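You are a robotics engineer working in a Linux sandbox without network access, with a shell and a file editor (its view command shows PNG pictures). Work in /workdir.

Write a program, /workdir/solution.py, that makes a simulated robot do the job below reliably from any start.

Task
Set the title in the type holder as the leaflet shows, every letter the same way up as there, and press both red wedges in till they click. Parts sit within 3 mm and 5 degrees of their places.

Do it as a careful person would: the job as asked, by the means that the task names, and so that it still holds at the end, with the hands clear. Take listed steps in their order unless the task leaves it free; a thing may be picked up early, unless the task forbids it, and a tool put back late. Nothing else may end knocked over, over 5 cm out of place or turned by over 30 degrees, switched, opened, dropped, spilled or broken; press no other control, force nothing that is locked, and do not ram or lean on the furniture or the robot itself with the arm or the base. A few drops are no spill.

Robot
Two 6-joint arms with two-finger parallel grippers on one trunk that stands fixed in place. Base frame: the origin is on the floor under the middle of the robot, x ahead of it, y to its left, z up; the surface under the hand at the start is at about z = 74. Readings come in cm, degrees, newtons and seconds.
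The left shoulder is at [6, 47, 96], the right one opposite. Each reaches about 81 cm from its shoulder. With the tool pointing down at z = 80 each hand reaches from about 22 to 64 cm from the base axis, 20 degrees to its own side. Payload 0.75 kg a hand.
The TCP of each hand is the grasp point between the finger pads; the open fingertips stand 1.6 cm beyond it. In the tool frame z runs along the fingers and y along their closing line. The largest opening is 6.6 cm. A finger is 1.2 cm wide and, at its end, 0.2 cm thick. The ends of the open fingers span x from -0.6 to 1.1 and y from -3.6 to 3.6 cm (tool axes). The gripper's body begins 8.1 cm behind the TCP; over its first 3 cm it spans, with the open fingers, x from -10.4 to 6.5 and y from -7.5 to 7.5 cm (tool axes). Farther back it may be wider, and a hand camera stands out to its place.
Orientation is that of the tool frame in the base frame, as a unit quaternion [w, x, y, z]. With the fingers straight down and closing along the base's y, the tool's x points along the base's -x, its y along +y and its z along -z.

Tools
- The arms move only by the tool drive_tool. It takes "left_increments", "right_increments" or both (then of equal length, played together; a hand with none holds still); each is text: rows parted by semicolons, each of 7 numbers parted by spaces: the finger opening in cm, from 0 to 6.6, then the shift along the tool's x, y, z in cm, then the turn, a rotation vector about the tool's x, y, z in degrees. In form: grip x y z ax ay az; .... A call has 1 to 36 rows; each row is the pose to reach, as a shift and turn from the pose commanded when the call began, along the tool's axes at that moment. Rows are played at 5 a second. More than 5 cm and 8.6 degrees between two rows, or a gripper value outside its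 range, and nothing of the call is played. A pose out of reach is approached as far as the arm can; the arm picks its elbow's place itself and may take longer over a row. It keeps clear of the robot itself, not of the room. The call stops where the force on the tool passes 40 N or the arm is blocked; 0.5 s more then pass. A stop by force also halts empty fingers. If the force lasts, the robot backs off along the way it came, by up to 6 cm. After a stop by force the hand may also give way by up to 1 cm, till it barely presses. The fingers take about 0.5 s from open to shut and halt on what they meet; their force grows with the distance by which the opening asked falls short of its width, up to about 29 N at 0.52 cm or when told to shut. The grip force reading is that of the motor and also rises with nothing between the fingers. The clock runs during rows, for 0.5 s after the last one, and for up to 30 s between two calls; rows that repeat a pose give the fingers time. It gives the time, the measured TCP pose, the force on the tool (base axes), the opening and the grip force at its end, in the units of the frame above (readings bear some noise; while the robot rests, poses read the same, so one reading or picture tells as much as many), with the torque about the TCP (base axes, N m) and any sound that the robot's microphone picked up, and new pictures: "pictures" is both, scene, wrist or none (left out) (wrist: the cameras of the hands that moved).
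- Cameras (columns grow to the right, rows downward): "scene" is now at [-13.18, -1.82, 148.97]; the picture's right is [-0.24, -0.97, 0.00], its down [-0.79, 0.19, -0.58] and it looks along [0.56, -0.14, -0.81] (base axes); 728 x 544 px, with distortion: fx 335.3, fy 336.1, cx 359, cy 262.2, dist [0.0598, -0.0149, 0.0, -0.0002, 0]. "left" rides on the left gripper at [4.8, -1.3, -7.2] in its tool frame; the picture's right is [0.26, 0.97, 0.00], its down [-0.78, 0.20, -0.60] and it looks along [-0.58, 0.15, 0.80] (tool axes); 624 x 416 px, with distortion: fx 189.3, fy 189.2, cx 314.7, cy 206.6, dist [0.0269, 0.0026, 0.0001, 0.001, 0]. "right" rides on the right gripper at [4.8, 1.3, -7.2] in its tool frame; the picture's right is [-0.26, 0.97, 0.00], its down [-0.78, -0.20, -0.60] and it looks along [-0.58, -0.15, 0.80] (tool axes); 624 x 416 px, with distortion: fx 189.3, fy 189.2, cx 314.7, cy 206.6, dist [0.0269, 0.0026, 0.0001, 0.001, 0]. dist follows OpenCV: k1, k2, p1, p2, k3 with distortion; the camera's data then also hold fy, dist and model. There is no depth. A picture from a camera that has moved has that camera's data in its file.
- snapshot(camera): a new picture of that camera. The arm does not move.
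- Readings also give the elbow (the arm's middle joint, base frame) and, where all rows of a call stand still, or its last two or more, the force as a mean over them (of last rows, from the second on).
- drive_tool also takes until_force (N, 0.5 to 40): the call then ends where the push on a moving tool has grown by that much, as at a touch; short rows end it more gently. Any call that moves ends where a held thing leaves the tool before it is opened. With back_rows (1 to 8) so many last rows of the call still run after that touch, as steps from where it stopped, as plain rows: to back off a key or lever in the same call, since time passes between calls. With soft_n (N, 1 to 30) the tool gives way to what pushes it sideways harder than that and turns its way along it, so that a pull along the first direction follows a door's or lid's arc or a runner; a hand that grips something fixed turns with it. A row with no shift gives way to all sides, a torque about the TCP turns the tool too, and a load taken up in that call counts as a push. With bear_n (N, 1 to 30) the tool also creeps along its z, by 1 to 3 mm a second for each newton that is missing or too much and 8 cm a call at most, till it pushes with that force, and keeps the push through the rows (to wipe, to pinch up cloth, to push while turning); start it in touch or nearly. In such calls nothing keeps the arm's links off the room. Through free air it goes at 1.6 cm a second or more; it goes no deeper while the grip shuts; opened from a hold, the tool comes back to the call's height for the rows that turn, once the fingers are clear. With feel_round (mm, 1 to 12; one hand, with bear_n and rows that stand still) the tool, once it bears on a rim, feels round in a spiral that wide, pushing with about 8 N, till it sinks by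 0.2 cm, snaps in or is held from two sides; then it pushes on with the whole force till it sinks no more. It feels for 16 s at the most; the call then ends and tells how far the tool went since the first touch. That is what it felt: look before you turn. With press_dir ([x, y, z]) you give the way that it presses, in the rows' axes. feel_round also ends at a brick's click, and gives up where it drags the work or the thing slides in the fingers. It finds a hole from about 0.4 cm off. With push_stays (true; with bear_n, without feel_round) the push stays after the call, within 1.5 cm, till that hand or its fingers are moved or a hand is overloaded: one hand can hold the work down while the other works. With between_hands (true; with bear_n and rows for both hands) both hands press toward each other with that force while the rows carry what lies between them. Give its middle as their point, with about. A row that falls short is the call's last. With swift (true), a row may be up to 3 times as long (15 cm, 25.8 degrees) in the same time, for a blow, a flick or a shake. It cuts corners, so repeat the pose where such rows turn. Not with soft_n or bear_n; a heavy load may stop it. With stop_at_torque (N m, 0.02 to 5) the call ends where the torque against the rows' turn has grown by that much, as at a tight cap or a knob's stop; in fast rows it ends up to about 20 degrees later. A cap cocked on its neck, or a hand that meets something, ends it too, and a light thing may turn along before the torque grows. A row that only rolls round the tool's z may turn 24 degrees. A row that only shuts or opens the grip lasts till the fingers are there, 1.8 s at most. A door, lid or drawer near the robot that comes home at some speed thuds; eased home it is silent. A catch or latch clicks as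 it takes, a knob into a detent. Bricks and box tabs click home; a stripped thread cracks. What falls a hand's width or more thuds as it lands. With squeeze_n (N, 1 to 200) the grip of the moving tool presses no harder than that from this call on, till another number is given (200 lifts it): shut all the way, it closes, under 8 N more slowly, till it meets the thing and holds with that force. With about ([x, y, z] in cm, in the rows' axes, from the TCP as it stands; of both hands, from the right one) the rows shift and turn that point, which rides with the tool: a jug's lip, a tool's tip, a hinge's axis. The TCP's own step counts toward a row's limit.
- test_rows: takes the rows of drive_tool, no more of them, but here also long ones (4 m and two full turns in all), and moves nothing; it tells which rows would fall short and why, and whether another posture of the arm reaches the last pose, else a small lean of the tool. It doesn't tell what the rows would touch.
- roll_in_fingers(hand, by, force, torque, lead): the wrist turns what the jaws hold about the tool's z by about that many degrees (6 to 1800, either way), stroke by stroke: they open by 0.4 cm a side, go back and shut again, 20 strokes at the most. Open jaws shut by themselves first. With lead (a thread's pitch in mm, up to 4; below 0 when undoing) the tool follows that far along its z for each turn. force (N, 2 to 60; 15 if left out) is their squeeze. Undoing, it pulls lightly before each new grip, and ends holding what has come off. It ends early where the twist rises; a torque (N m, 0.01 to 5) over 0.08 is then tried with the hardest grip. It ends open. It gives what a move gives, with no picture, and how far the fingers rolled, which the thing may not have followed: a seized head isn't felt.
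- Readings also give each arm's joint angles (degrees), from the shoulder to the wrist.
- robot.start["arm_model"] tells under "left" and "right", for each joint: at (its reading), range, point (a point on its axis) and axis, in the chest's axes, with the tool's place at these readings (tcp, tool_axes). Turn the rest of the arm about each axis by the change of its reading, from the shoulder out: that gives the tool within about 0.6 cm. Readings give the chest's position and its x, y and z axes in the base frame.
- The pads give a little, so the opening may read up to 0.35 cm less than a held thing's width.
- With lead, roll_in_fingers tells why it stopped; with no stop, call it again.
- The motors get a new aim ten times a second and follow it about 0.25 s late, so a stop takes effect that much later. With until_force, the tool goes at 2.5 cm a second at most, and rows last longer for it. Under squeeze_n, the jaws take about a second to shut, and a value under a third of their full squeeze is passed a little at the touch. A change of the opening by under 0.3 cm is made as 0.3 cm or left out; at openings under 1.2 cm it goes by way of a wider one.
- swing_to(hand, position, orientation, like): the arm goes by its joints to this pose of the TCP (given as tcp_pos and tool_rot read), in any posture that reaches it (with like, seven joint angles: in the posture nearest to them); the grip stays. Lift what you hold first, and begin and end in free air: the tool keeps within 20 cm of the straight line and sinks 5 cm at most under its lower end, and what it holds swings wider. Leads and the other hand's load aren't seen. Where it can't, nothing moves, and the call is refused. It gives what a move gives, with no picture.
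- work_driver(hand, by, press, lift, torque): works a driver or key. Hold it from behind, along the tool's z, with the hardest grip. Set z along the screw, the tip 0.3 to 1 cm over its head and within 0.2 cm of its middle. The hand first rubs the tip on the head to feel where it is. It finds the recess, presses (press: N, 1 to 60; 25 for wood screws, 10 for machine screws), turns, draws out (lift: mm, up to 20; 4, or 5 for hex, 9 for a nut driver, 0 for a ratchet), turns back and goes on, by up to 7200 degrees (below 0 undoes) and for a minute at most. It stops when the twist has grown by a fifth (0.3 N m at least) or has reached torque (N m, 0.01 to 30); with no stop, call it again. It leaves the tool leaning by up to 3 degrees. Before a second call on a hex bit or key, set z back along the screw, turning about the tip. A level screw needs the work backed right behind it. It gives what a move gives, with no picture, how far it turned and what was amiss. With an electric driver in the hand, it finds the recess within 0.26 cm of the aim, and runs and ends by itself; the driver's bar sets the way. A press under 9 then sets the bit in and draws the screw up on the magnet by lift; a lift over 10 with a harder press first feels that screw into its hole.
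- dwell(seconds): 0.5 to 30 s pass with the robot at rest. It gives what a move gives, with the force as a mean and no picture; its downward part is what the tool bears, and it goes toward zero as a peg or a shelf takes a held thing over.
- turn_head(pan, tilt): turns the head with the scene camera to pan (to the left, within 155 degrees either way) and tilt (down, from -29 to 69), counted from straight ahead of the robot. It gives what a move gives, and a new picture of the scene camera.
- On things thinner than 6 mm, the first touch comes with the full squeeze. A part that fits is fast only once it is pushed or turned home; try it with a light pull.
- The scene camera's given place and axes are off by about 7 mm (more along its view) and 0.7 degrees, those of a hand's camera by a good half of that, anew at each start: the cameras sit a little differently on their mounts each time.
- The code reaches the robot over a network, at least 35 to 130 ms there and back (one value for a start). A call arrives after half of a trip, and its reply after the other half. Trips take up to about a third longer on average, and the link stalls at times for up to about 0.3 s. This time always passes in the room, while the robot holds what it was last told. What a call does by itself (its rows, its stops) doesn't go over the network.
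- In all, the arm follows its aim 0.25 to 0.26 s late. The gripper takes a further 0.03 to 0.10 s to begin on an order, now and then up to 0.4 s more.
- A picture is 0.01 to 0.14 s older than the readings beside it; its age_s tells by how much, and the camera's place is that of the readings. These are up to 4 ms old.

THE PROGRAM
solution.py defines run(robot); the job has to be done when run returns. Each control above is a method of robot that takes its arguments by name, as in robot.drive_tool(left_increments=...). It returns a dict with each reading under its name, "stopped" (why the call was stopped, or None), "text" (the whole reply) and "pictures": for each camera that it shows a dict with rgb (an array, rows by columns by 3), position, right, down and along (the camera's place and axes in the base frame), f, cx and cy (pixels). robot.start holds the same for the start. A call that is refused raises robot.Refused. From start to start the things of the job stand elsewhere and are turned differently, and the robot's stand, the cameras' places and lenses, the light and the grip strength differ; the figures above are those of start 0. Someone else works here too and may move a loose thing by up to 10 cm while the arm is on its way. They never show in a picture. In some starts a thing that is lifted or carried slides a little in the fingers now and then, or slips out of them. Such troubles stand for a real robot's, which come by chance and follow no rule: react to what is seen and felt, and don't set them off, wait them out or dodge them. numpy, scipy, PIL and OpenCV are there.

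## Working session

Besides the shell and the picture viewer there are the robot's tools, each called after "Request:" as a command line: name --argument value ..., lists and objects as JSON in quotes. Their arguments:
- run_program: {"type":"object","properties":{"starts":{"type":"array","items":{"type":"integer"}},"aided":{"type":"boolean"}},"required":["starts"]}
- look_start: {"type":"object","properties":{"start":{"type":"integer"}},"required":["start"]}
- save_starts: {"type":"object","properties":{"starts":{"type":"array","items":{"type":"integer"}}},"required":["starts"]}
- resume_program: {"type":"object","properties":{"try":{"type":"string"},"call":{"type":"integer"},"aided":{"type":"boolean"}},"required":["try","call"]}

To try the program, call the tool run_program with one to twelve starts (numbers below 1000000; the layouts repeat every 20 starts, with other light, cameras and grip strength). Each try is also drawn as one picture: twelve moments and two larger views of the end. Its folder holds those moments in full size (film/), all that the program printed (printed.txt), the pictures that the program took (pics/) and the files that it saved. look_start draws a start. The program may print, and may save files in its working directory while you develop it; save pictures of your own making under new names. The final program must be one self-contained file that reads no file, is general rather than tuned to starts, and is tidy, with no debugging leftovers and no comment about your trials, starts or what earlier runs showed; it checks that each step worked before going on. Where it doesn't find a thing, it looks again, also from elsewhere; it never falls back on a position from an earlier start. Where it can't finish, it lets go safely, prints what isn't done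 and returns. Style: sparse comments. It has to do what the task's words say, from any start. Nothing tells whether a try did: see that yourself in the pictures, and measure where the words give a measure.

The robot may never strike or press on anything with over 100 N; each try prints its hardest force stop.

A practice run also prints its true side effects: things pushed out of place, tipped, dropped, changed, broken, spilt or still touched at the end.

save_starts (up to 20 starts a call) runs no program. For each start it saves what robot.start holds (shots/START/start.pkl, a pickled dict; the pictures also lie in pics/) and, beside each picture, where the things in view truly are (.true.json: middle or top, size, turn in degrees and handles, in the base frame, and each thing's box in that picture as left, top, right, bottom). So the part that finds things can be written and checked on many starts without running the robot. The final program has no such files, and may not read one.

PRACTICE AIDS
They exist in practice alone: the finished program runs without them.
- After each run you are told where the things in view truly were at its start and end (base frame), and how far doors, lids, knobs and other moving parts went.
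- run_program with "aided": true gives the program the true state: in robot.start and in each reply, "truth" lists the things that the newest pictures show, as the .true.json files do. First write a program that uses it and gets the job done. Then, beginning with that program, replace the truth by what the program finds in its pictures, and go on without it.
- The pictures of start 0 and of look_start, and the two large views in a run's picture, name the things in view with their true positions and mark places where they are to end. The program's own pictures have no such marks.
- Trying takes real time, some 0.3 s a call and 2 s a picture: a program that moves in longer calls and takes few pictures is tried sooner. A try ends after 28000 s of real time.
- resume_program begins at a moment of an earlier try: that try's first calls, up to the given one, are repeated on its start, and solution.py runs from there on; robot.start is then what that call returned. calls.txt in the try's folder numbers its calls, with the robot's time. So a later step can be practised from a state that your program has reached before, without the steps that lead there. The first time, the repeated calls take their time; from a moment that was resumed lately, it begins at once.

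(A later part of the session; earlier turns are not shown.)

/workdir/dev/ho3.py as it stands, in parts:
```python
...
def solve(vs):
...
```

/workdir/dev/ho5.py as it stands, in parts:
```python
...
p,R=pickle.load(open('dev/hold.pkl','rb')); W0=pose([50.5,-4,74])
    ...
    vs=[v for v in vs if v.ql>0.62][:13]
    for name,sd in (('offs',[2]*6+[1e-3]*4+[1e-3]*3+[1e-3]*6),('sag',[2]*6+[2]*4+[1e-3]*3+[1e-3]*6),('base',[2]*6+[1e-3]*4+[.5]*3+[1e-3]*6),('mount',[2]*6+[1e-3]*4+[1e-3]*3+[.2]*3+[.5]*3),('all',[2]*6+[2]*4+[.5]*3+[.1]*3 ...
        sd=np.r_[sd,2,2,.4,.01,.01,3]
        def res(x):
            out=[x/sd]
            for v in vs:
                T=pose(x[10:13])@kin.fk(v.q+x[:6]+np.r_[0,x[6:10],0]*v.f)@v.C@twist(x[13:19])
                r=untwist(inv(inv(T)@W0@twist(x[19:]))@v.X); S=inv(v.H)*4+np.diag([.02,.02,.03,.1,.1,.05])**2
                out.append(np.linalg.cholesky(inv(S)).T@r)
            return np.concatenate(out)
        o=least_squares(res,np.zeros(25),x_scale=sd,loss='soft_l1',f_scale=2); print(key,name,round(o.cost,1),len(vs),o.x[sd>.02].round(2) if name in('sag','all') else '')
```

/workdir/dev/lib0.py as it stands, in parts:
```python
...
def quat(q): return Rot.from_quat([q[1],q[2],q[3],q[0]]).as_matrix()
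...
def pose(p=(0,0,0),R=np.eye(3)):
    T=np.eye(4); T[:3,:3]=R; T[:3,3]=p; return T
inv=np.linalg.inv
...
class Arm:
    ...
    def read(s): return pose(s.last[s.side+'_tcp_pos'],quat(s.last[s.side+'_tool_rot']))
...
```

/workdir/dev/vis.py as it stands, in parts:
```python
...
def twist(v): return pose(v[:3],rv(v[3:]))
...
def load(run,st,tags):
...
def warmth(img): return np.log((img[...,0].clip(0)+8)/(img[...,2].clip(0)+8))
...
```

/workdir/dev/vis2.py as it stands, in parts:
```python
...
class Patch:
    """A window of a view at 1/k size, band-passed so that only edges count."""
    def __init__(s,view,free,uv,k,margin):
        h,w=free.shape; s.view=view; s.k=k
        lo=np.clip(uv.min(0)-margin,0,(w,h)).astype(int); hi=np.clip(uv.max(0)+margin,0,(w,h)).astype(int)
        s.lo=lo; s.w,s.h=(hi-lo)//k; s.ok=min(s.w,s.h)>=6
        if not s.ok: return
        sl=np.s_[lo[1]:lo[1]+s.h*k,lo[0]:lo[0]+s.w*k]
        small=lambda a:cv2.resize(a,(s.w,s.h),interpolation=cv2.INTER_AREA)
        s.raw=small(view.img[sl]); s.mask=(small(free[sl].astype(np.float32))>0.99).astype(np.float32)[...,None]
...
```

```bash
cd /workdir && python3 - <<'E'
s=open('dev/ho5.py').read()
a=s.index("    for name,sd in"); b=s.index("        def res(x)")
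s=s[:a]+"    for name,sd in (('scale',[2]*6+[.5]*4+[1e-3]*3+[1e-3]*6),('all',[2]*6+[.5]*4+[1e-3]*3+[.1]*3+[.3]*3)):\n        sd=np.r_[sd,2,2,.4,.01,.01,3,.03]\n"+s[b:]
s=s.replace("twist(x[19:]))@v.X)","twist(x[19:25]))@pose(v.X[:3,3]*(1+x[25]),v.X[:3,:3]))").replace("np.zeros(25)","np.zeros(26)").replace("o.x[sd>.02].round(2) if name in('sag','all') else ''","o.x[13:19].round(2),o.x[25].round(4)")
open('dev/ho5.py','w').write(s)
E
OMP_NUM_THREADS=1 python3 dev/ho5.py; python3 - <<'E'
import pickle
s=pickle.load(open('/workdir/shots/0/start.pkl','rb')); print(s.keys()); p=s['pictures']['left']; print({k:v for k,v in p.items() if k!='rgb'}); print(s['left_tcp_pos'],s['left_tool_rot'])
L=pickle.load(open('/workdir/runs/003_start0/log.pkl','rb'))
for l in L[20:24]: print(l['reply']['text'][:900]); break
print([k for k in L[20]['reply']])
E
```

```text
(0, 'right') scale 46.9 13 [ 0.  0.  0. -0.  0. -0.] 0.0098
(0, 'right') all 37.3 13 [ 0.1   0.03  0.05  0.14  0.02 -0.09] 0.0106
(0, 'left') scale 71.0 13 [ 0. -0. -0.  0. -0. -0.] 0.018
(0, 'left') all 67.6 13 [ 0.05  0.05 -0.04  0.14 -0.15 -0.11] 0.0177
(5, 'right') scale 100.7 12 [ 0.  0.  0. -0.  0. -0.] 0.0125
(5, 'right') all 73.0 12 [0.11 0.19 0.08 0.41 0.18 0.08] 0.0046
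(5, 'left') scale 44.8 13 [ 0.  0.  0.  0. -0. -0.] 0.0146
(5, 'left') all 40.4 13 [-0.01  0.06  0.05  0.47 -0.25 -0.08] 0.0151
dict_keys(['stopped', 'text', 'time_s', 'left_tcp_pos', 'left_tool_rot', 'left_ft_force', 'left_wrist_torque', 'left_finger_gap', 'left_grip_force', 'left_joint angles', 'left_elbow', 'right_tcp_pos', 'right_tool_rot', 'right_ft_force', 'right_wrist_torque', 'right_finger_gap', 'right_grip_force', 'right_joint angles', 'right_elbow', 'chest position', 'chest axes', 'head pan, tilt', 'pictures', 'arm_model'])
{'position': array([ 33.47,  15.5 , 104.87]), 'right': array([-0.2529,  0.9673,  0.0195]), 'down': array([0.7859, 0.1936, 0.5872]), 'along': array([ 0.5642,  0.1638, -0.8092]), 'f': 189.3, 'cx': 314.7, 'cy': 206.6, 'fy': 189.2, 'dist': array([0.0269, 0.0026, 0.0001, 0.001 , 0.    ]), 'model': 'radial', 'age_s': 0.039}
[38.1, 16.88, 97.55] [-0.009, 0.001, 1.0, 0.007]
time_s: 48.1
left_tcp_pos: [31.78, 28.09, 94.48]
left_tool_rot: [-0.005, -0.383, 0.924, 0.006]
left_ft_force: [-0.3, -0.7, -0.2]
left_mean force: [-0.22, -0.29, 0.11]
left_wrist_torque: [0.03, -0.04, -0.01]
left_finger_gap: 6.59
left_grip_force: 0.1
left_joint angles: [36.1, -2.4, 0.0, 115.5, 0.2, 67.8, 81.1]
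left_elbow: [9.79, 44.21, 126.2]
right_tcp_pos: [46.32, -5.53, 79.84]
right_tool_rot: [-0.184, 0.685, 0.686, 0.162]
right_ft_force: [3.4, 3.4, -2.3]
right_mean force: [3.71, 2.82, -1.85]
right_wrist_torque: [0.01, -0.07, 0.03]
right_finger_gap: 4.0
right_grip_force: 0.0
right_joint angles: [38.0, 46.7, 0.0, 73.0, 31.9, 48.0, 108.8]
right_elbow: [26.41, -31.09, 112.3]
right joints allow a turn about the tool's z of: [60.0, -280.0]
chest position: [-0.01, -0.0, 95.99]
chest axes: [[1.0, 0.0, 0.0], [0.0, 1.0, 0.0], [0.0, 0.0, 1.0]]
head pan, tilt: [-13.6, 54.5]
['stopped', 'text', 'time_s', 'left_tcp_pos', 'left_tool_rot', 'left_ft_force', 'left_mean force', 'left_wrist_torque', 'left_finger_gap', 'left_grip_force', 'left_joint angles', 'left_elbow', 'right_tcp_pos', 'right_tool_rot', 'right_ft_force', 'right_mean force', 'right_wrist_torque', 'right_finger_gap', 'right_grip_force', 'right_joint angles', 'right_elbow', "right joints allow a turn about the tool's z of", 'chest position', 'chest axes', 'head pan, tilt', 'truth', 'pictures']
```

```bash
cd /workdir && python3 - <<'E'
import pickle,numpy as np,sys
np.set_printoptions(suppress=True,linewidth=200)
p,c=pickle.load(open('dev/fing.pkl','rb'))
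print(dict(zip('xa xb t xl xr ur cx cz cr uk xbase u0 uh xk ub zb xm um uh2'.split(),p.round(3).tolist())))
print(np.mean(list(c.values()),0).round(2),np.std(list(c.values()),0).round(2))
s=pickle.load(open('shots/0/start.pkl','rb'))
for k,v in s['arm_model']['right'].items(): print(k,np.round(v,2).tolist())
sys.path.insert(0,'dev'); from lib0 import *
for s_,sg in (('left',1),('right',-1)):
    p=s['pictures'][s_]; M=pose(s[s_+'_tcp_pos'],quat(s[s_+'_tool_rot'])); C=inv(M)@pose(p['position'],np.array([p['right'],p['down'],p['along']]).T); print(C.round(3))
for st in range(20):
    s=pickle.load(open(f'shots/{st}/start.pkl','rb')); print(st,s['left_tcp_pos'],s['right_tcp_pos'],s['chest position'],np.round(s['arm_model']['left']['point'][0],1),s['head pan, tilt'])
E
```

```text
{'xa': -0.17, 'xb': 0.814, 't': 0.191, 'xl': -2.687, 'xr': 2.016, 'ur': 2.751, 'cx': 1.674, 'cz': -5.011, 'cr': 1.068, 'uk': 2.653, 'xbase': -1.746, 'u0': 0.011, 'uh': 0.719, 'xk': 4.446, 'ub': 0.726, 'zb': -7.227, 'xm': 1.5, 'um': 1.1, 'uh2': 1.862}
[ 0.01  0.1  -0.19 -0.09 -0.03  0.08] [0.32 0.2  0.26 0.16 0.16 0.19]
at [42.05, 14.13, 0.0, 87.27, 0.03, 79.87, 41.75]
range [[-175.0, 175.0], [-104.0, 70.0], [0.0, 0.0], [2.0, 178.0], [-175.0, 175.0], [-105.0, 126.0], [-175.0, 175.0]]
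point [[6.0, -47.0, -4.8], [6.0, -47.0, 0.0], [6.0, -47.0, 0.0], [15.73, -38.23, 27.64], [30.29, -25.1, 23.68], [37.57, -18.53, 21.71], [37.39, -18.68, 11.23]]
axis [[0.0, 0.0, 1.0], [-0.67, 0.74, 0.0], [0.0, 0.0, 0.0], [-0.67, 0.74, 0.0], [0.73, 0.66, -0.2], [-0.67, 0.74, 0.0], [-0.02, -0.01, -1.0]]Traceback (most recent call last):
  File "<stdin>", line 7, in <module>
    return _wrapfunc(a, 'round', decimals=decimals, out=out)
    return _wrapit(obj, method, *args, **kwds)
    result = getattr(arr, method)(*args, **kwds)
numpy._core._exceptions._UFuncOutputCastingError: Cannot cast ufunc 'multiply' output from dtype('float64') to dtype('bool') with casting rule 'same_kind'
```

```bash
cd /workdir && python3 - <<'E'
import pickle,numpy as np,sys
s=pickle.load(open('shots/0/start.pkl','rb'))
print({k:v for k,v in s['arm_model']['right'].items() if k not in('at','range','point','axis')})
sys.path.insert(0,'dev'); from lib0 import *
for s_,sg in (('left',1),('right',-1)):
    p=s['pictures'][s_]; M=pose(s[s_+'_tcp_pos'],quat(s[s_+'_tool_rot'])); C=inv(M)@pose(p['position'],np.array([p['right'],p['down'],p['along']]).T); print(C[:3].round(3).tolist())
for st in range(20):
    s=pickle.load(open(f'shots/{st}/start.pkl','rb')); print(st,np.round(s['left_tcp_pos']),np.round(s['right_tcp_pos']),s['chest position'],s['head pan, tilt'],s['left_finger_gap'])
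E
```

```text
{'slides': [False, False, False, False, False, False, False], 'tcp': [37.24, -18.82, 1.74], 'tool_axes': [[-0.9999, -0.0041, 0.0162], [-0.0044, 0.9999, -0.0145], [-0.0161, -0.0146, -0.9998]]}
[[0.255, -0.775, -0.578, 4.759], [0.967, 0.203, 0.154, -1.287], [-0.001, -0.598, 0.801, -7.254]]
[[-0.256, -0.775, -0.577, 4.77], [0.967, -0.206, -0.153, 1.387], [-0.001, -0.597, 0.802, -7.235]]
0 [38. 17. 98.] [ 37. -19.  98.] [-0.01, -0.0, 95.99] [-13.6, 54.5] 6.59
1 [33. 12. 99.] [ 36. -21.  98.] [-0.0, -0.01, 96.0] [-16.2, 57.4] 6.61
2 [33. 72. 97.] [ 38. -17.  97.] [-0.01, -0.0, 96.0] [-15.6, 48.6] 6.61
3 [39. 15. 98.] [ 31. -17. 106.] [0.0, 0.01, 95.99] [3.0, 59.2] 6.59
4 [34. 10. 99.] [ 33. -13.  98.] [-0.0, -0.01, 96.01] [-11.9, 44.4] 6.61
5 [ 32.  15. 101.] [ 37. -20. 102.] [-0.01, -0.02, 96.01] [5.6, 60.1] 6.61
6 [ 33.  14. 104.] [ 32. -16. 104.] [-0.01, 0.0, 96.0] [-8.5, 40.6] 6.6
7 [ 32.  15. 106.] [ 33. -13. 103.] [0.01, -0.0, 96.0] [-21.0, 61.8] 6.59
8 [34. 10. 98.] [ 38. -23.  99.] [-0.0, 0.01, 95.98] [-4.2, 51.5] 6.6
9 [ 27.  10. 107.] [ 27. -11. 108.] [-0.01, 0.02, 96.0] [-8.5, 48.9] 6.59
10 [ 26.  12. 107.] [ 37. -20. 104.] [0.0, -0.01, 96.01] [-0.9, 48.8] 6.6
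11 [33. 14. 99.] [ 32. -72.  99.] [0.0, -0.01, 96.0] [11.7, 46.1] 6.6
12 [33. 12. 99.] [ 33. -13. 105.] [0.01, 0.02, 96.0] [-2.8, 46.0] 6.6
13 [ 33.  13. 100.] [ 36. -20. 100.] [-0.0, -0.02, 96.01] [11.2, 51.0] 6.6
14 [ 26.  12. 108.] [ 32. -72. 105.] [-0.01, -0.01, 96.0] [4.6, 43.1] 6.6
15 [ 33.  12. 103.] [ 37. -20. 104.] [-0.0, -0.01, 96.01] [-15.1, 60.0] 6.6
16 [ 27.  11. 108.] [ 36. -20.  99.] [-0.0, 0.01, 95.99] [9.8, 59.4] 6.6
17 [ 32.  15. 102.] [ 32. -15. 104.] [0.0, 0.0, 96.02] [-15.2, 54.3] 6.6
18 [ 27.  10. 106.] [ 37. -19.  99.] [0.01, 0.01, 96.0] [-16.3, 41.9] 6.61
19 [33. 13. 98.] [ 32. -14. 100.] [-0.01, 0.01, 95.99] [-13.5, 48.4] 6.61
```

```bash
mkdir -p /workdir/src && cd /workdir && cat > src/a_base.py <<'E'
"""Sets the cover title in the type holder and locks both rows with the red wedges.

Units are cm and degrees. Poses are 4 x 4 matrices, twists are (shift, rotation vector).
"""
import os, pickle, time, traceback  # DBG
import cv2
import numpy as np
from scipy import ndimage
from scipy.spatial.transform import Rotation

inv = np.linalg.inv
norm = np.linalg.norm
UP = np.array([0.0, 0.0, 1.0])
np.set_printoptions(suppress=True, linewidth=200, precision=2); cv2.setNumThreads(1)  # DBG
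def say(*a): print(*a, file=open('log.txt', 'a'))  # DBG
SHOTS = []  # DBG


# ---------------------------------------------------------------- geometry

def pose(shift=(0, 0, 0), turn=(0, 0, 0)):
    T = np.eye(4)
    T[:3, :3] = cv2.Rodrigues(np.radians(np.array(turn, float)))[0]
    T[:3, 3] = shift
    return T


def frame(origin, axes):
    T = pose(origin)
    T[:3, :3] = Rotation.from_matrix(np.array(axes, float).T).as_matrix()
    return T


def twist(v):
    return pose(v[:3], v[3:])


def untwist(T):
    return np.r_[T[:3, 3], Rotation.from_matrix(T[:3, :3]).as_rotvec(degrees=True)]


def adjoint(T):
    A = np.zeros((6, 6))
    A[:3, :3] = A[3:, 3:] = T[:3, :3]
    A[:3, 3:] = np.radians(np.cross(T[:3, 3], T[:3, :3].T).T)
    return A


def apply(T, points):
    return np.asarray(points, float) @ T[:3, :3].T + T[:3, 3]


def flat(x, y, z, yaw):
    return pose((x, y, z), (0, 0, yaw))


def yaw_of(T):
    return np.degrees(np.arctan2(T[1, 0] - T[0, 1], T[0, 0] + T[1, 1]))


def tilt_of(T):
    return np.degrees(np.arccos(np.clip(T[2, 2], -1, 1)))


def lifted(T, height):
    return pose((0, 0, height)) @ T


def spread(*sigmas):
    return np.diag(np.square(np.array(sigmas, float)))


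def hand_pose(position, yaw, lean):
    """Fingers down, closing along y at yaw 0; the wrist leans toward +x by lean."""
    return pose(position, (0, 0, yaw)) @ pose(turn=(0, 180 + lean, 0))


class Chain:
    """Nominal kinematics of one arm, over its six real joints."""
    JOINTS = [0, 1, 3, 4, 5, 6]

    def __init__(self, start, side):
        model = start['arm_model'][side]
        chest = np.array(start['chest position'], float)
        self.zero, self.limits, points, axes = (
            np.array(model[key], float)[self.JOINTS] for key in ('at', 'range', 'point', 'axis'))
        self.points = points + chest
        self.axes = axes / norm(axes, axis=1, keepdims=True)
        self.tool = frame(model['tcp'] + chest, model['tool_axes'])
        self.shoulder = self.points[1]
        self.hand_length = norm(self.tool[:3, 3] - self.points[4])
        out = self.points[4] - self.shoulder
        self.heading = np.degrees(np.arctan2(out[1], out[0])) - self.zero[0]

    def forward(self, q):
        """Tool pose and the Jacobian in base axes."""
        T, axes, points = np.eye(4), [], []
        for axis, point, angle in zip(self.axes, self.points, q - self.zero):
            axes.append(T[:3, :3] @ axis)
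            points.append(T[:3, :3] @ point + T[:3, 3])
            step = pose(turn=axis * angle)
            step[:3, 3] = point - step[:3, :3] @ point
            T = T @ step
        T = T @ self.tool
        return T, np.vstack([np.radians(np.cross(axes, T[:3, 3] - np.array(points))).T, np.transpose(axes)])

    def wrist(self, T):
        return T[:3, 3] - self.hand_length * T[:3, 2] - self.shoulder

    def inverse(self, T, q=None):
        """Joint angles nearest to the pose, and how far they miss it."""
        if q is None:
            out = self.wrist(T)
            q = np.array([np.degrees(np.arctan2(out[1], out[0])) - self.heading, 35, 70, 0, 60, 0])
            q[5] = untwist(inv(self.forward(q)[0]) @ T)[5]
        q = np.array(q, float)
        for _ in range(40):
            now, J = self.forward(q)
            error = np.r_[T[:3, 3] - now[:3, 3], untwist(T @ inv(now))[3:]]
            if norm(error) < 1e-3:
                break
            step = np.linalg.solve(J.T @ J + 1e-5 * np.eye(6), J.T @ error)
            q += step * min(1, 20 / np.abs(step).max())
            q[2] = max(q[2], 16)
        return q, norm(error)

    def levers(self, q):
        """Torque of a weight at the tool about each joint, on a 30 cm scale."""
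        return -np.degrees(self.forward(q)[1][2]) / 30


E
cat > src/b_vision.py <<'E'
# ---------------------------------------------------------------- pictures

def blur(a, sigma):
    return cv2.GaussianBlur(a, (0, 0), sigma).reshape(a.shape[0], a.shape[1], -1)


class View:
    """An undistorted picture; free marks the pixels that show the scene."""

    def __init__(self, picture):
        self.K = np.array([[picture['f'], 0, picture['cx']],
                           [0, picture.get('fy', picture['f']), picture['cy']], [0, 0, 1.0]])
        h, w = picture['rgb'].shape[:2]
        dist = np.array(picture.get('dist', np.zeros(5)), float)
        u, v = cv2.initUndistortRectifyMap(self.K, dist, None, self.K, (w, h), cv2.CV_32FC1)
        self.img = cv2.remap(picture['rgb'].astype(np.float32), u, v, cv2.INTER_CUBIC,
                             borderMode=cv2.BORDER_REPLICATE).clip(0, 255)
        self.free = ((u > 1) & (v > 1) & (u < w - 2) & (v < h - 2)).astype(np.uint8)
        self.camera = frame(picture['position'], [picture['right'], picture['down'], picture['along']])

    def project(self, points):
        return points[:, :2] / points[:, 2:].clip(0.3) * self.K[[0, 1], [0, 1]] + self.K[:2, 2]

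    def outline(self, X, points):
        uv = self.project(apply(X, points))
        return uv[cv2.convexHull(uv.astype(np.float32), returnPoints=False)[:, 0]]

    def hide(self, free, X, points, margin=2):
        polygon = [np.round(self.outline(X, points)).astype(np.int32)]
        cv2.fillPoly(free, polygon, 0)
        cv2.polylines(free, polygon, True, 0, 2 * margin + 1)

    def rectify(self, plane, half, step):
        """The plane z = 0 of a frame seen from above (rows along x), and where it is visible."""
        x, y = np.meshgrid(*(np.arange(-round(h / step), round(h / step) + 1) * step for h in half), indexing='ij')
        points = apply(inv(self.camera) @ plane, np.c_[x.ravel(), y.ravel(), 0 * x.ravel()])
        uv = self.project(points).reshape(*x.shape, 2).astype(np.float32)
        seen = cv2.remap(self.free, uv, None, cv2.INTER_NEAREST) * (points[:, 2] > 0.5).reshape(x.shape)
        return cv2.remap(self.img, uv, None, cv2.INTER_LINEAR), seen.astype(np.float32)


def in_front(polygon, near=0.6):
    if polygon[:, 2].min() >= near:
        return polygon
    kept = []
    for a, b in zip(polygon, np.roll(polygon, -1, 0)):
        if a[2] >= near:
            kept.append(a)
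        if (a[2] - near) * (b[2] - near) < 0:
            kept.append(a + (b - a) * (near - a[2]) / (b[2] - a[2]))
    return np.array(kept)


class Patch:
    """A window of a view at 1/k size, band-passed so that only edges count."""
    FINE = 4

    def __init__(self, view, free, uv, k):
        self.view, self.k = view, k
        self.low, high = (np.clip(p, 0, free.shape[::-1]).astype(int)
                          for p in (uv.min(0) - 6 * k - 2, uv.max(0) + 6 * k + 2))
        self.w, self.h = w, h = (high - self.low) // k
        self.empty = min(w, h) < 6
        if self.empty:
            return
        window = np.s_[self.low[1]:self.low[1] + h * k, self.low[0]:self.low[0] + w * k]
        self.raw, mask = (cv2.resize(a[window].astype(np.float32), (w, h), interpolation=cv2.INTER_AREA)
                          for a in (view.img, free))
        self.mask = (mask > 0.99).astype(np.float32)[..., None]
        self.inner = cv2.erode(self.mask, np.ones((3, 3), np.uint8)) > 0
        self.shares = [blur(self.mask, sigma) + 1e-6 for sigma in (0.7, 2.5)]
        self.edges = self.band(self.raw)
        self.cell = (np.arange(h * self.FINE) // self.FINE * w)[:, None] + np.arange(w * self.FINE) // self.FINE
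        u, v = np.meshgrid(*((low + k * (np.arange(n) + 0.5) - 0.5 - view.K[i, 2]) / view.K[i, i]
                             for i, (low, n) in enumerate(zip(self.low, (w, h)))))
        self.rays = np.dstack([u, v, np.ones_like(u)])

    def band(self, a):
        a = a * self.mask
        return blur(a, 0.7) / self.shares[0] - blur(a, 2.5) / self.shares[1]

    def draw(self, faces, X):
        """How much of each pixel each shade covers, and the inverse depth."""
        n = self.FINE
        labels = np.zeros((self.h * n, self.w * n), np.uint8)
        planes, shades, paint = [np.zeros(3)], {None: 0}, [0]
        eye = inv(X)[:3, 3]
        for corners, normal, shade in faces:
            if (eye - corners[0]) @ normal <= 0:
                continue
            polygon = in_front(apply(X, corners))
            if len(polygon) < 3:
                continue
            uv = (self.view.project(polygon) - self.low + 0.5) / self.k * n - 0.5
            cv2.fillPoly(labels, [np.round(uv * 16).astype(np.int32)], len(planes), 8, 4)
            normal = X[:3, :3] @ normal
            planes.append(normal / (normal @ polygon[0]))
            paint.append(shades.setdefault(shade, len(shades)))
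        self.keys = list(shades)  # DBG
        bins = self.cell * len(shades) + np.array(paint)[labels]
        cover = np.bincount(bins.ravel(), minlength=self.w * self.h * len(shades)).astype(np.float32) / n ** 2
        nearness = (np.array(planes)[labels[n // 2::n, n // 2::n]] * self.rays).sum(2).clip(0, 1)
        return (blur(cover.reshape(self.h, self.w, -1), 0.8 / self.k),
                cv2.dilate(nearness.astype(np.float32), np.ones((5, 5), np.uint8)))


def fit(view, faces, T, doubt, free=None, levels=(2, 2, 2, 2, 1, 1, 1, 1)):
    """Moves a shape from pose T (covariance doubt, in its own axes) till its drawing matches the picture.

    The colour of each shade is fitted along. Returns the pose, its information matrix and the correlation.
    """
    free = view.free if free is None else free
    corners = np.vstack([f[0] for f in faces])
    X = X0 = inv(view.camera) @ T
    trust, info, match, patch = inv(doubt), np.zeros((6, 6)), 0.0, None
    for k in levels:
        if patch is None or patch.k != k:
            patch = Patch(view, free, view.project(apply(X, corners)), k)
            weight = np.ones((patch.h, patch.w), np.float32)
        if patch.empty:
            continue
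        cover, nearness = patch.draw(faces, X)
        basis = patch.band(cover)
        use = patch.inner & (nearness > 1e-3) & (np.abs(basis).max(2) > 0.02)
        if use.sum() < 20:
            continue
        a, seen = basis[use], patch.edges[use]
        for _ in range(2):
            weighted = a.T * weight[use]
            solver = np.linalg.solve(weighted @ a + 0.02 * np.eye(a.shape[1]), weighted)
            drawn = basis @ (solver @ seen).astype(np.float32)
            rest = patch.edges - drawn
            slopes = [cv2.Sobel(drawn, -1, *d) / 8 for d in ((1, 0), (0, 1))]
            energy, misfit = (blur(e.sum(2, keepdims=True) * patch.mask, 1.5)[..., 0]
                              for e in (slopes[0] ** 2 + slopes[1] ** 2, rest ** 2))
            energy += 3
            weight = 1 / (1 + misfit / energy)
        rays, near = patch.rays[use], nearness[use][:, None]
        points, J = apply(inv(X), rays / near), 0
        for i in (0, 1):
            flow = (X[i, :3] - rays[:, i, None] * X[2, :3]) * near * view.K[i, i] / k
            J = J - slopes[i][use][:, :, None] * np.c_[flow, np.radians(np.cross(points, flow))][:, None]
        J = J.reshape(len(a), -1)
        J = (J - a @ (solver @ J)).reshape(-1, 6)
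        weighted = J.T * np.repeat((weight / energy)[use], 3) * 0.3
        info = weighted @ J
        pull = weighted @ rest[use].ravel() + trust @ untwist(inv(X) @ X0)
        fit.last = (patch, drawn, rest, solver @ seen, use, weight, energy, a, solver, J, X)  # DBG
        X = X @ twist(np.linalg.solve(info + trust + 0.3 * spread(1, 1, 1, 0.14, 0.14, 0.14), pull))
        seen, drawn = (b / np.sqrt(energy[use])[:, None] for b in (seen, drawn[use]))
        match = float((seen * drawn).sum() / (norm(seen) * norm(drawn) + 1e-9))
    return view.camera @ X, info, match


def correlate(image, seen, template):
    """Normalised correlation over the visible pixels, lowered where few are visible."""
    def slide(a, b):
        return cv2.matchTemplate(np.ascontiguousarray(a, np.float32), np.ascontiguousarray(b, np.float32), cv2.TM_CCORR)
    ones = np.ones(template.shape[:2])
    n = slide(seen, ones) + 1e-3
    both = image_var = template_var = 0
    for a, t in zip(np.moveaxis(image, 2, 0), np.moveaxis(template, 2, 0)):
        a_sum, t_sum = slide(a * seen, ones), slide(seen, t)
        both = both + slide(a * seen, t) - a_sum * t_sum / n
        image_var = image_var + slide(a * a * seen, ones) - a_sum ** 2 / n
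        template_var = template_var + slide(seen, t * t) - t_sum ** 2 / n
    return both / np.sqrt((image_var + 1e-3 * n + 1) * (template_var + 1e-3 * n + 1)) * (n / ones.size) ** 0.25


def tone(img):
    """Log brightness and warmth."""
    r, g, b = np.moveaxis(np.log(img + 8), -1, 0)
    return np.stack([g, 2 * (r - b)], -1)


E
cat > src/c_shapes.py <<'E'
# ---------------------------------------------------------------- shapes

def face(corners, outward, shade):
    corners = np.array(corners, float)
    normal = np.cross(corners, np.roll(corners, -1, 0)).sum(0)
    return corners, normal / norm(normal) * np.sign(normal @ outward), shade


def rect(x0, x1, y0, y1, z):
    return np.array([[x0, y0, z], [x1, y0, z], [x1, y1, z], [x0, y1, z]], float)


def slab(x, y, z):
    return rect(-x, x, -y, y, z)


def walls(low, high, shade, outward=1):
    middle = low.mean(0)
    quads = [np.array([low[i - 1], low[i], high[i], high[i - 1]]) for i in range(len(low))]
    return [face(q, outward * (q.mean(0) - middle) * [1, 1, 0], (shade, i)) for i, q in enumerate(quads)]


# The holder's frame lies on the table under its middle; x points to the handle, y to the wedges.
FLOOR, RIM, ROW_X, ROW_HALF, END = 0.9, 2.0, 2.19, 1.31, 6.385


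def holder_faces():
    lip, wide, long = 0.12, 4.49, 7.5
    faces = walls(slab(4.76, 9, 0), slab(4.76, 9, FLOOR), 'out') + [face(slab(4.76, 9, FLOOR), UP, 'plate')]
    ring = np.radians(np.arange(0, 360, 36))
    faces += [face(np.c_[x + 0.39 * np.cos(ring), y + 0.39 * np.sin(ring), 0 * ring + FLOOR + 0.18], UP, 'screw')
              for x in (-3.6, 3.6) for y in (-8.29, 8.29)]
    for x in (-ROW_X, ROW_X):
        bottom = slab(ROW_HALF, END, FLOOR) + [x, 0, 0]
        faces += [face(bottom, UP, 'floor')] + walls(bottom, bottom + [0, 0, RIM - lip - FLOOR], 'in', -1)
    faces += walls(slab(wide, long, FLOOR), slab(wide, long, RIM), 'out')
    for s in (-1, 1):
        faces.append(face([(-wide, s * END, RIM - lip), (wide, s * END, RIM - lip),
                           (wide, s * (END + lip), RIM), (-wide, s * (END + lip), RIM)], UP, ('end lip', s)))
    for s in (-1, 1):
        for x in (s * ROW_HALF - ROW_X, s * ROW_HALF + ROW_X):
            faces.append(face([(x, -END, RIM - lip), (x, END, RIM - lip),
                               (x + s * lip, END, RIM), (x + s * lip, -END, RIM)], UP, ('side lip', s)))
    faces.append(face(slab(ROW_X - ROW_HALF - lip, END, RIM), UP, 'top'))
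    for s in (-1, 1):
        faces.append(face(rect(s * (ROW_X + ROW_HALF + lip), s * wide, -END, END, RIM), UP, 'top'))
        faces.append(face(rect(-wide, wide, s * (END + lip), s * long, RIM), UP, 'top'))
    return faces


HOLDER = holder_faces()

# Convex pieces of a finger in tool axes, with y counted outward from the pad.
TIP = np.array([0.32, 0, 1.6])
FINGER = [np.array([(-0.17, 0.01, 1.6), (0.81, 0.01, 1.6), (-0.17, 0.19, 1.6), (0.81, 0.19, 1.6),
                    (-2.69, 0.72, -5.4), (-2.59, 0.72, -5.8), (-2.29, 0.72, -6.0), (-2.69, 1.5, -5.4),
                    (2.02, 1.86, -4.3), (2.02, 2.75, -4.3)]),
          np.array([(1.67 + 1.07 * np.cos(a), y, 1.07 * np.sin(a) - 5.01)
                    for a in np.radians([80, 55, 30, 5, -20, -45, -70, 180]) for y in (1.86, 2.65)])]
FINGER_ROOT = np.array([(x, y, z) for x, inner in ((-1.8, 0.7), (2.2, 1.3)) for y in (inner, 3.2) for z in (-5.6, -8)])


def both_fingers(pieces, gap):
    return [(piece + [0, gap / 2, 0]) * [1, s, 1] for piece in pieces for s in (-1, 1)]


E
cat > src/d_arm.py <<'E'
# ---------------------------------------------------------------- arms

class Trouble(Exception):
    """A step did not work."""


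class Calibration:
    """Kalman filter over the holder's pose and, for each arm, joint offsets, sag and camera mount."""
    PART = {'left': slice(6, 24), 'right': slice(24, 42)}

    def __init__(self):
        arm = [1.0, 1.2, 1.5, 2, 2.5, 3] + [0.01, 0.4, 0.4, 0.4, 0.4, 0.01] + [0.04, 0.04, 0.08, 0.2, 0.2, 0.1]
        self.x = np.zeros(42)
        self.P = spread(1.5, 1.5, 0.5, 0.05, 0.05, 3, *arm, *arm)
        self.origin = np.eye(4)

    def holder(self):
        return self.origin @ twist(self.x[:6])

    def linearise(self, view):
        """The holder as this view should see it, and how that depends on the state."""
        arm = view.arm
        tool, J = arm.chain.forward(view.q + arm.offsets(view.q))
        X = inv(tool @ arm.mount()) @ self.holder()
        to_tool = np.kron(np.eye(2), tool[:3, :3].T)
        joints = -adjoint(inv(arm.mount() @ X)) @ to_tool @ J
        A = np.eye(6, 42)
        A[:, self.PART[arm.side]] = np.hstack([joints, joints * arm.chain.levers(view.q), -adjoint(inv(X))])
        return X, A, 0.06 ** 2 * joints @ joints.T

    def doubt(self, view):
        _, A, noise = self.linearise(view)
        return A @ self.P @ A.T + 4 * noise + spread(0.08, 0.08, 0.08, 0.2, 0.2, 0.2)

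    def learn(self, view, T, info):
        seen, before = inv(view.camera) @ T, self.x.copy()
        blur_of_fit = 6 * inv(info + 1e-3 * np.eye(6)) + spread(0.02, 0.02, 0.04, 0.15, 0.15, 0.05)
        self.P[6:, 6:] += np.kron(np.eye(2), spread(*[0.03] * 6, *[0] * 12))
        for _ in range(3):
            X, A, noise = self.linearise(view)
            gain = self.P @ A.T @ inv(A @ self.P @ A.T + noise + blur_of_fit)
            self.x = before + gain @ (untwist(inv(X) @ seen) + A @ (self.x - before))
        self.P -= gain @ A @ self.P
        view.camera = view.arm.camera_at(view.q)
        return view.camera @ seen


class Arm:
    """Moves the true tool: the commands make up for joint offsets, droop and friction."""

    def __init__(self, robot, side, calibration):
        self.robot, self.side, self.calibration = robot, side, calibration
        self.sign = 1 if side == 'left' else -1
        self.chain = Chain(robot.start, side)
        self.absorb(robot.start)
        self.command = self.reading
        self.grip = self.gap
        self.nominal_mount = self.base_mount = inv(self.reading) @ View(robot.start['pictures'][side]).camera
        # Per joint: reading - command = lag . (1, lever, -direction of travel)
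        self.lag = np.array([[0, 0, 0.25], [-0.6, 1.05, 0.78], [0.2, 0.3, 0.48],
                             [0, 0.8, 0.16], [0, 0.2, 0.1], [0, 0, 0.3]])
        self.lag_doubt = np.array([spread(0.2, 0.1, 0.15)] * 6)

    def absorb(self, reply):
        self.reply = reply
        w, x, y, z = reply[self.side + '_tool_rot']
        self.reading = pose(reply[self.side + '_tcp_pos'], Rotation.from_quat([x, y, z, w]).as_rotvec(degrees=True))
        self.q = self.chain.inverse(self.reading, np.array(reply[self.side + '_joint angles'])[Chain.JOINTS])[0]
        self.gap = reply[self.side + '_finger_gap']

    def offsets(self, q):
        x = self.calibration.x[Calibration.PART[self.side]]
        return x[:6] + x[6:12] * self.chain.levers(q)

    def mount(self):
        return self.base_mount @ twist(self.calibration.x[Calibration.PART[self.side]][12:])

    def tool_at(self, q):
        return self.chain.forward(q + self.offsets(q))[0]

    def camera_at(self, q):
        return self.tool_at(q) @ self.mount()

    def tool(self):
        return self.tool_at(self.q)

    def joints_for(self, T, near=None):
        q, miss = self.chain.inverse(T, near)
        return q - self.offsets(q), miss

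    def lag_terms(self, q, direction):
        return np.c_[np.ones(6), self.chain.levers(q), -direction]

    def drive(self, poses, grips, picture=False, **options):
        rows = [' '.join('%.4f' % v for v in (grip, *untwist(inv(self.command) @ T))) for T, grip in zip(poses, grips)]
        if picture:
            options['pictures'] = 'wrist'
        self.absorb(self.robot.drive_tool(**{self.side + '_increments': ';'.join(rows)}, **options))
        self.grip = grips[-1]
        whole = not self.reply['stopped'] and 'out of reach' not in self.reply['text']
        self.command = poses[-1] if whole else self.reading
        if not whole: say('   !!', self.reply['stopped'], [l for l in self.reply['text'].split('\n') if 'reach' in l or 'command' in l])  # DBG
        return whole

    def move(self, *goals, grip=None, speed=3.0, hold=1, touching=False, picture=False, **options):
        """Straight lines through the goals; speed in cm a row. False if the move was cut short."""
        grip = self.grip if grip is None else grip
        here, q, path = self.tool(), self.q, []
        for goal in goals:
            shift, turn = goal[:3, 3] - here[:3, 3], untwist(inv(here) @ goal)[3:]
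            rows = int(np.ceil(1.4 * max(norm(shift) / speed, norm(turn) / 6.5, 1e-3)))
            for s in np.arange(1, rows + 1) / rows:
                s -= 0.06 * np.sin(2 * np.pi * s)
                q, miss = self.joints_for(pose(s * shift) @ here @ pose(turn=s * turn), q)
                path.append(q)
            here = goal
        steps = np.diff([self.q] + path, axis=0)
        directions = np.clip(steps / 0.03, -1, 1)
        path, directions = [self.q] + path + [q] * hold, [directions[0], *directions, *[directions[-1]] * hold]
        commands = []
        for p, d in zip(path, directions):
            command = p - (self.lag_terms(p, d) * self.lag).sum(1)
            command[2] = max(command[2], 19)
            commands.append(self.chain.forward(command)[0])
        commands = self.evened(commands)
        before, whole = self.q, True
        while commands and whole:
            count = 36 if len(commands) <= 36 else 30
            batch, commands = commands[:count], commands[count:]
            whole = self.drive(batch, [grip] * len(batch), picture and not commands, **options)
        if whole and not touching:
            self.learn_lag(q, directions[-1], norm(q - before))
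        say('   mv', self.side[0], 't%.0f' % self.reply['time_s'], goals[-1][:3, 3], 'err', (self.tool() - goals[-1])[:3, 3], '%.1f' % norm(untwist(inv(self.tool()) @ goals[-1])[3:]), 'dq', self.q - q, 'F', self.reply[self.side + '_ft_force'], 'g', self.gap)  # DBG
        return whole

    def evened(self, commands):
        """Splits rows that are longer than a row may be."""
        rows = [self.command]
        for T in commands:
            last, step = rows[-1], untwist(inv(rows[-1]) @ T)
            n = int(max(norm(step[:3]) / 4.8, norm(step[3:]) / 8.3)) + 1
            rows += [last @ twist(step * i / n) for i in range(1, n + 1)]
        return rows[1:]

    def learn_lag(self, goal, direction, travel):
        for j, terms in enumerate(self.lag_terms(goal, direction)):
            P = self.lag_doubt[j]
            P += spread(0.02 + 0.002 * min(travel, 60), 0, 0.01)
            if abs(direction[j]) == 1:
                gain = P @ terms / (terms @ P @ terms + 0.05 ** 2)
                self.lag[j] += gain * np.clip(self.q[j] - goal[j], -0.6, 0.6)
                P -= np.outer(gain, terms @ P)

    def settle(self, goal, within=0.06, tries=4):
        for _ in range(tries):
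            error = untwist(inv(self.tool()) @ goal)
            if norm(error[:3]) < within and norm(error[3:]) < 1:
                break
            self.move(goal, speed=1.0)
        return norm((self.tool() - goal)[:3, 3])

    def swing(self, T):
        q = self.joints_for(T)[0]
        self.command = self.chain.forward(q)[0]
        x, y, z, w = Rotation.from_matrix(self.command[:3, :3]).as_quat().tolist()
        self.absorb(self.robot.swing_to(hand=self.side, position=self.command[:3, 3].tolist(),
                                        orientation=[w, x, y, z], like=np.insert(q, 2, 0).tolist()))

    def fingers(self, grip, rows=2, **options):
        return self.drive([self.command] * rows, [grip] * rows, **options)

    def look(self):
        if self.side not in (self.reply.get('pictures') or {}):
            self.absorb(self.robot.snapshot(camera=self.side))
        view = View(self.reply['pictures'][self.side])
        view.arm, view.q, view.gap, view.whole = self, self.q, self.gap, view.free.copy()
        view.camera, view.tool = self.camera_at(self.q), self.tool()
        for piece in both_fingers([FINGER[0], np.vstack([FINGER[0][4:], FINGER[1], FINGER_ROOT])], self.gap):
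            view.hide(view.free, inv(self.mount()), piece)
        SHOTS.append(dict(side=self.side, reply=self.reply, q=self.q, camera=view.camera, tool=view.tool, mount=self.mount(), holder=self.calibration.holder(), tag=getattr(self, 'tag', '')))  # DBG
        return view


def finger_outline(view):
    """Sub-pixel points where the dark fingers stand against a light background."""
    grey = view.img.mean(2)
    light = np.percentile(grey[280:400, 290:335], 80)
    dark = np.median(grey[view.free < view.whole])
    blobs = ndimage.label(grey < (light + dark) / 2)[0]
    mask = np.isin(blobs, blobs[-20][blobs[-20] > 0]).astype(np.uint8)
    contours = cv2.findContours(mask, cv2.RETR_EXTERNAL, cv2.CHAIN_APPROX_NONE)[0]
    if not contours:
        return np.zeros((0, 2))
    points = np.vstack(contours)[:, 0]
    normals = np.stack([cv2.Sobel(blur(grey, 1), -1, *d)[points[:, 1], points[:, 0]] for d in ((1, 0), (0, 1))], 1)
    normals /= norm(normals, axis=1, keepdims=True) + 1e-9
    across = points[:, None] + np.arange(-3, 3.1, 0.25)[:, None] * normals[:, None]
    profile = ndimage.map_coordinates(grey, across.T[::-1], order=1, mode='nearest').T
    inside, outside = profile[:, :2].mean(1), profile[:, -2:].mean(1)
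    shift = 3.125 - 0.25 * (profile - inside[:, None]).sum(1) / (outside - inside + 1e-6)
    u, v = (points - view.K[:2, 2]).T
    near_tips = (np.abs(u) < 90) & (v < 30)
    good = (outside > 0.85 * light) & (np.abs(shift) < 1.5) & (np.abs(u) < 250) & (v < 180)
    return (points + shift[:, None] * normals)[good & (near_tips | (np.arange(len(u)) % 6 == 0))]


def calibrate_mount(arm):
    """Finds where the camera sits on the hand from the outline of the fingers at three openings."""
    shots = []
    for grip in (6.6, 4.2, 2.5):
        arm.fingers(grip, picture=True)
        view = arm.look()
        shots.append((view, finger_outline(view)))
    if min(len(points) for _, points in shots) < 60:
        return False

    def misfit(x):
        rows = []
        for view, points in shots:
            distances = []
            for piece in both_fingers(FINGER, view.gap):
                hull = view.outline(inv(arm.nominal_mount @ twist(x)), piece)
                normals = (np.roll(hull, -1, 0) - hull)[:, ::-1] * [1, -1]
                normals /= norm(normals, axis=1, keepdims=True) + 1e-9
                distances.append((points @ normals.T - (hull * normals).sum(1)).max(1))
            rows.append(np.min(distances, 0))
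        return np.concatenate(rows)

    x, trust = np.zeros(6), inv(spread(*[0.15] * 6))
    for scale in np.repeat([10, 3, 1, 0.5], 6):
        rest = misfit(x)
        J = np.stack([(misfit(x + d) - rest) / 0.005 for d in 0.005 * np.eye(6)], 1)
        weighted = J.T / (1 + (rest / scale) ** 2)
        x -= np.linalg.solve(weighted @ J + trust, weighted @ rest + trust @ x)
    agreeing = np.mean(np.abs(misfit(x)) < 0.6)
    say('mount', arm.side, x, '%.2f' % agreeing, len(rest))  # DBG
    if agreeing > 0.55:
        arm.base_mount = arm.nominal_mount @ twist(x)
    return agreeing > 0.55


E
cat > src/e_find.py <<'E'
# ---------------------------------------------------------------- finding things

def seek_holder(view, near, reach, turns):
    """Best match of the holder's top view around a guess: (score, pose)."""
    step, half = 0.25, np.array([11.5, 10.5])
    x, y = np.meshgrid(*(np.arange(-round(h / step), round(h / step) + 1) * step for h in half), indexing='ij')
    template = np.zeros((*x.shape, 2), np.float32)
    template[(x > 4.7) & (np.abs(y) < 0.8)] = -0.9, 0.8
    template[(np.abs(x) < 4.76) & (np.abs(y) < 9)] = -0.6, -0.9
    template[(np.abs(np.abs(x) - ROW_X) < ROW_HALF) & (np.abs(y) < END)] = -0.85, -0.9
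    cut = int(5 / step)
    template, best = blur(template, 0.8)[cut:], (-1, near)
    for turn in turns:
        plane = near @ flat(0, 0, 1.6, turn)
        img, seen = view.rectify(plane, half + reach, step)
        score = correlate(tone(img)[cut:], seen[cut:], template)
        i, j = np.unravel_index(score.argmax(), score.shape)
        if score[i, j] > best[0]:
            best = score[i, j], plane @ pose((i * step - reach, j * step - reach, -1.6))
    return best


E
cat > dev/t2.py <<'E'
import sys,glob
for f in sorted(glob.glob('src/[a-e]_*.py')): exec(open(f).read())
for st in range(20):
    s=pickle.load(open(f'shots/{st}/start.pkl','rb')); v=View(s['pictures']['scene']); t=time.time()
    sc,T=seek_holder(v,flat(48,0,74,0),25,range(-180,180,10)); sc,T=seek_holder(v,T,2,range(-6,7,2))
    T2,H,q=fit(v,HOLDER,T,spread(.5,.5,.1,.5,.5,2),levels=(1,)*6)
    print(st,round(sc,2),T[:3,3],round(yaw_of(T),1),T2[:3,3],round(yaw_of(T2),1),round(q,2),round(time.time()-t,1))
E
OMP_NUM_THREADS=1 python3 dev/t2.py
```

```text
0 0.82 [48.5 -3.  74. ] 0.0 [48.88 -3.16 73.83] -0.6 0.85 0.6
1 0.84 [50.25 -3.5  74.  ] 0.0 [50.52 -3.49 73.91] -0.3 0.83 0.6
2 0.82 [49.25 -3.5  74.  ] 0.0 [49.49 -3.63 74.08] -0.3 0.88 0.6
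3 0.79 [49.5 -3.  74. ] 0.0 [49.85 -3.09 73.9 ] 0.3 0.78 0.6
4 0.73 [49.5 -4.  74. ] 176.0 [49.93 -3.93 73.96] 178.8 0.71 0.6
5 0.8 [50.5  -4.75 74.  ] 0.0 [50.78 -4.88 74.02] 0.3 0.9 0.6
6 0.82 [48.75 -3.25 74.  ] 0.0 [49.14 -3.31 73.97] 0.5 0.9 0.6
7 0.8 [51.51 -4.5  74.  ] -2.0 [51.79 -4.68 74.04] 0.0 0.84 0.6
8 0.82 [48.75 -3.75 74.  ] 0.0 [49.24 -3.82 73.89] -0.0 0.86 0.6
9 0.76 [50.5  -3.25 74.  ] 0.0 [50.87 -3.27 73.96] 0.1 0.76 0.6
10 0.8 [50.25 -3.75 74.  ] 0.0 [50.54 -3.84 73.97] 0.5 0.89 0.6
11 0.85 [51.5 -4.  74. ] 0.0 [51.68 -4.14 73.95] 0.1 0.87 0.6
12 0.84 [49.5  -3.75 74.  ] 0.0 [49.96 -3.81 73.97] 0.3 0.89 0.6
13 0.81 [48.75 -3.25 74.  ] 0.0 [49.38 -3.36 73.9 ] -0.2 0.89 0.6
14 0.84 [52.5  -3.25 74.  ] 0.0 [52.56 -3.39 74.11] 0.7 0.89 0.6
15 0.84 [51. -5. 74.] 0.0 [51.03 -4.99 74.07] 0.2 0.86 0.6
16 0.83 [50.5  -3.75 74.  ] 0.0 [50.78 -3.67 74.01] -0.5 0.88 0.6
17 0.85 [52. -4. 74.] 0.0 [52.27 -4.   74.13] 0.5 0.87 0.6
18 0.86 [50. -5. 74.] 0.0 [50.44 -4.92 73.92] -0.8 0.89 0.6
19 0.69 [51.75 -4.25 74.  ] 0.0 [52.25 -4.31 73.96] -0.2 0.78 0.6
```

```bash
cd /workdir && cat dev/ex3.py && cat > build.sh <<'E'
#!/bin/bash
# build.sh [dev-run-file]: concatenates src into solution.py ; FINAL=1 strips debug lines
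cd /workdir
if [ -n "$1" ]; then cat src/[a-y]_*.py "$1" > solution.py; else cat src/[a-z]_*.py > solution.py; fi
if [ -n "$FINAL" ]; then sed -i '/# DBG$/d' solution.py; fi
python3 -m py_compile solution.py
E
chmod +x build.sh
cat > dev/ex4.py <<'E'
def run(robot):
    try: explore(robot)
    except Exception: say(traceback.format_exc()); print('crash')
    pickle.dump(SHOTS,open('shots.pkl','wb'))
def explore(robot):
    cal=Calibration(); arms=[Arm(robot,s,cal) for s in ('right','left')]
    park=lambda a:hand_pose((32,a.sign*28,95),a.sign*30,0)
    for a in arms: a.move(park(a),touching=True); a.swing(park(a))
    r=robot.turn_head(pan=0,tilt=50); v=View(r['pictures']['scene']); truth=[t for t in r['truth'] if 'galley' not in t['name']] if isinstance(r['truth'],list) else r['truth']
    say(r['truth'])
    sc,T=seek_holder(v,flat(48,0,74,0),25,range(-180,180,10)); sc,T=seek_holder(v,T,2,range(-6,7,2))
    T=fit(v,HOLDER,T,spread(.5,.5,.1,.5,.5,2),levels=(1,)*6)[0]; cal.origin=flat(*T[:2,3],74,yaw_of(T)); say('holder',sc,T[:3,3])
    for a in arms:
        a.move(hand_pose((44,a.sign*22,100),0,-75)); a.tag='fingers'; calibrate_mount(a); a.move(park(a),grip=6.6)
    for a in arms:
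        s=a.sign; a.tag='holder'
        for i,(x,y,z,yaw,lean) in enumerate(((-3,8,14,90,30),(-4,4,10,60,30),(-3,5,9,115,30),(-7,6,9,90,10),(-1,3,7,90,33))):
            a.move(cal.holder()@hand_pose((x,s*y,z),s*yaw,lean),hold=2,picture=True); v=a.look()
            T=cal.holder(); D=cal.doubt(v)
            if i==0:
                sc,T=seek_holder(v,T,3,range(-8,9,2)); D=spread(.4,.4,.7,3,3,2); say('seek',sc)
            T2,H,q=fit(v,HOLDER,T,D,levels=(2,)*6+(1,)*4); say('fit',untwist(inv(cal.holder())@T2),np.sqrt(np.diag(D)),round(q,2))
            if q>0.55: cal.learn(v,T2,H); say('   x',cal.x[:6],cal.x[cal.PART[a.side]][:6])
        a.tag='servo'
        for x,y in ((2.2,s*2),(-2.2,s*5),(2.2,s*5.5)):
            G=cal.holder()@hand_pose((x,y,7),s*90,32); a.move(G); a.settle(G); say('down'); a.move(lifted(G,-1.5),speed=.8); a.move(lifted(G,-2.5),speed=.8)
            a.absorb(robot.dwell(seconds=2)); say('dwell',(a.tool()-lifted(G,-2.5))[:3,3]); a.move(G)
        say('lag',a.lag.tolist())
        a.move(lifted(a.tool(),4))
        for t in truth:
            x,y,z=t['centre']
            if np.sign(y+4)!=s or not any(w in t['name'] for w in ('letter','spacer','wedge')): continue
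            a.tag=t
            for dx,dy,h,yaw,lean in ((0,0,5,90,30),)+(((-2,s*2,4.5,60,0),(-4,0,4.5,0,-15),(-1,s*3,4.5,90,0)) if 'letter' not in t['name'] else ((0,0,5,60,30),)):
                G=hand_pose((x+dx,y+dy,z+h+1.5),s*yaw,lean)
                if norm(a.chain.wrist(G))>59.5: continue
                a.move(G,grip=4.5,hold=2,picture=True); a.look()
        a.move(lifted(a.tool(),6),park(a))
E
./build.sh dev/ex4.py
```

```text
def run(robot):
    A={s:Arm(robot,s) for s in ('left','right')}
    park=lambda sg:pose([32,sg*28,95],tool(sg*45,0))
    for s,sg in (('left',1),('right',-1)): A[s].go(park(sg),step=3); A[s].swing(park(sg))
    for s,sg in (('right',-1),('left',1)):
        a=A[s]
        T=pose([44,sg*22,100],tool(0,-75))
        a.go(T,step=3)
        for g in (6.6,5.4,4.2,3.3,2.5,1.3):
            a.go(T,grip=g,hold=5,pictures='wrist',tag='fingers')
        a.go(park(sg),grip=6.6,step=3)
    pickle.dump(LOG,open('log.pkl','wb'))
```

Request:
run_program --starts '[0]' --aided true

```text
start 0: the program ran to its end; ended at 281 s after 119 calls; force stops 0; side effects: none; picture: runs/005_start0/film.png
truly, at the start (base frame, cm): brass letter middle [35.1, -27.0, 76.0], turned -79.0 degrees; brass letter middle [47.5, 19.2, 76.0], turned -101.0 degrees; brass letter middle [44.5, -19.1, 76.0], turned 9.0 degrees; brass letter middle [51.2, 12.0, 76.0], turned -110.0 degrees; brass letter middle [40.8, 14.7, 76.0], turned -105.0 degrees; brass letter middle [39.2, -20.1, 76.0], turned -76.0 degrees; type spacer middle [46.0, 13.4, 75.7], turned 169.0 degrees; brass letter middle [34.0, -21.1, 76.0], turned -77.0 degrees; brass letter middle [52.7, 17.8, 76.0], turned -105.0 degrees; brass letter middle [45.6, -25.0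, 76.0], turned -74.0 degrees; brass letter middle [40.3, -26.0, 76.0], turned 13.0 degrees; type spacer middle [42.3, 20.5, 75.7], turned -105.0 degrees; locking wedge middle [57.8, 16.5, 76.4], turned -109.0 degrees; locking wedge middle [50.9, -24.0, 76.4], turned -79.0 degrees; type galley middle [42.4, -22.5, 74.4], turned -79.0 degrees; type galley middle [49.3, 15.6, 74.4], turned -105.0 degrees
truly, at the end (base frame, cm): brass letter middle [35.1, -27.0, 76.0], turned -79.0 degrees; brass letter middle [47.5, 19.2, 76.0], turned -101.0 degrees; brass letter middle [44.5, -19.1, 76.0], turned 9.0 degrees; brass letter middle [51.2, 12.0, 76.0], turned -110.0 degrees; brass letter middle [40.8, 14.7, 76.0], turned -105.0 degrees; brass letter middle [39.2, -20.1, 76.0], turned -76.0 degrees; type spacer middle [46.0, 13.4, 75.7], turned 169.0 degrees; brass letter middle [34.0, -21.1, 76.0], turned -77.0 degrees; brass letter middle [52.7, 17.8, 76.0], turned -105.0 degrees; brass letter middle [45.6, -25.0, 76.0], turned -74.0 degrees; brass letter middle [40.3, -26.0, 76.0], turned 13.0 degrees; type spacer middle [42.3, 20.5, 75.7], turned -105.0 degrees; locking wedge middle [57.8, 16.5, 76.4], turned -109.0 degrees; locking wedge middle [50.9, -24.0, 76.4], turned -79.0 degrees; type galley middle [42.4, -22.5, 74.4], turned -79.0 degrees; type galley middle [49.3, 15.6, 74.4], turned -105.0 degrees
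```

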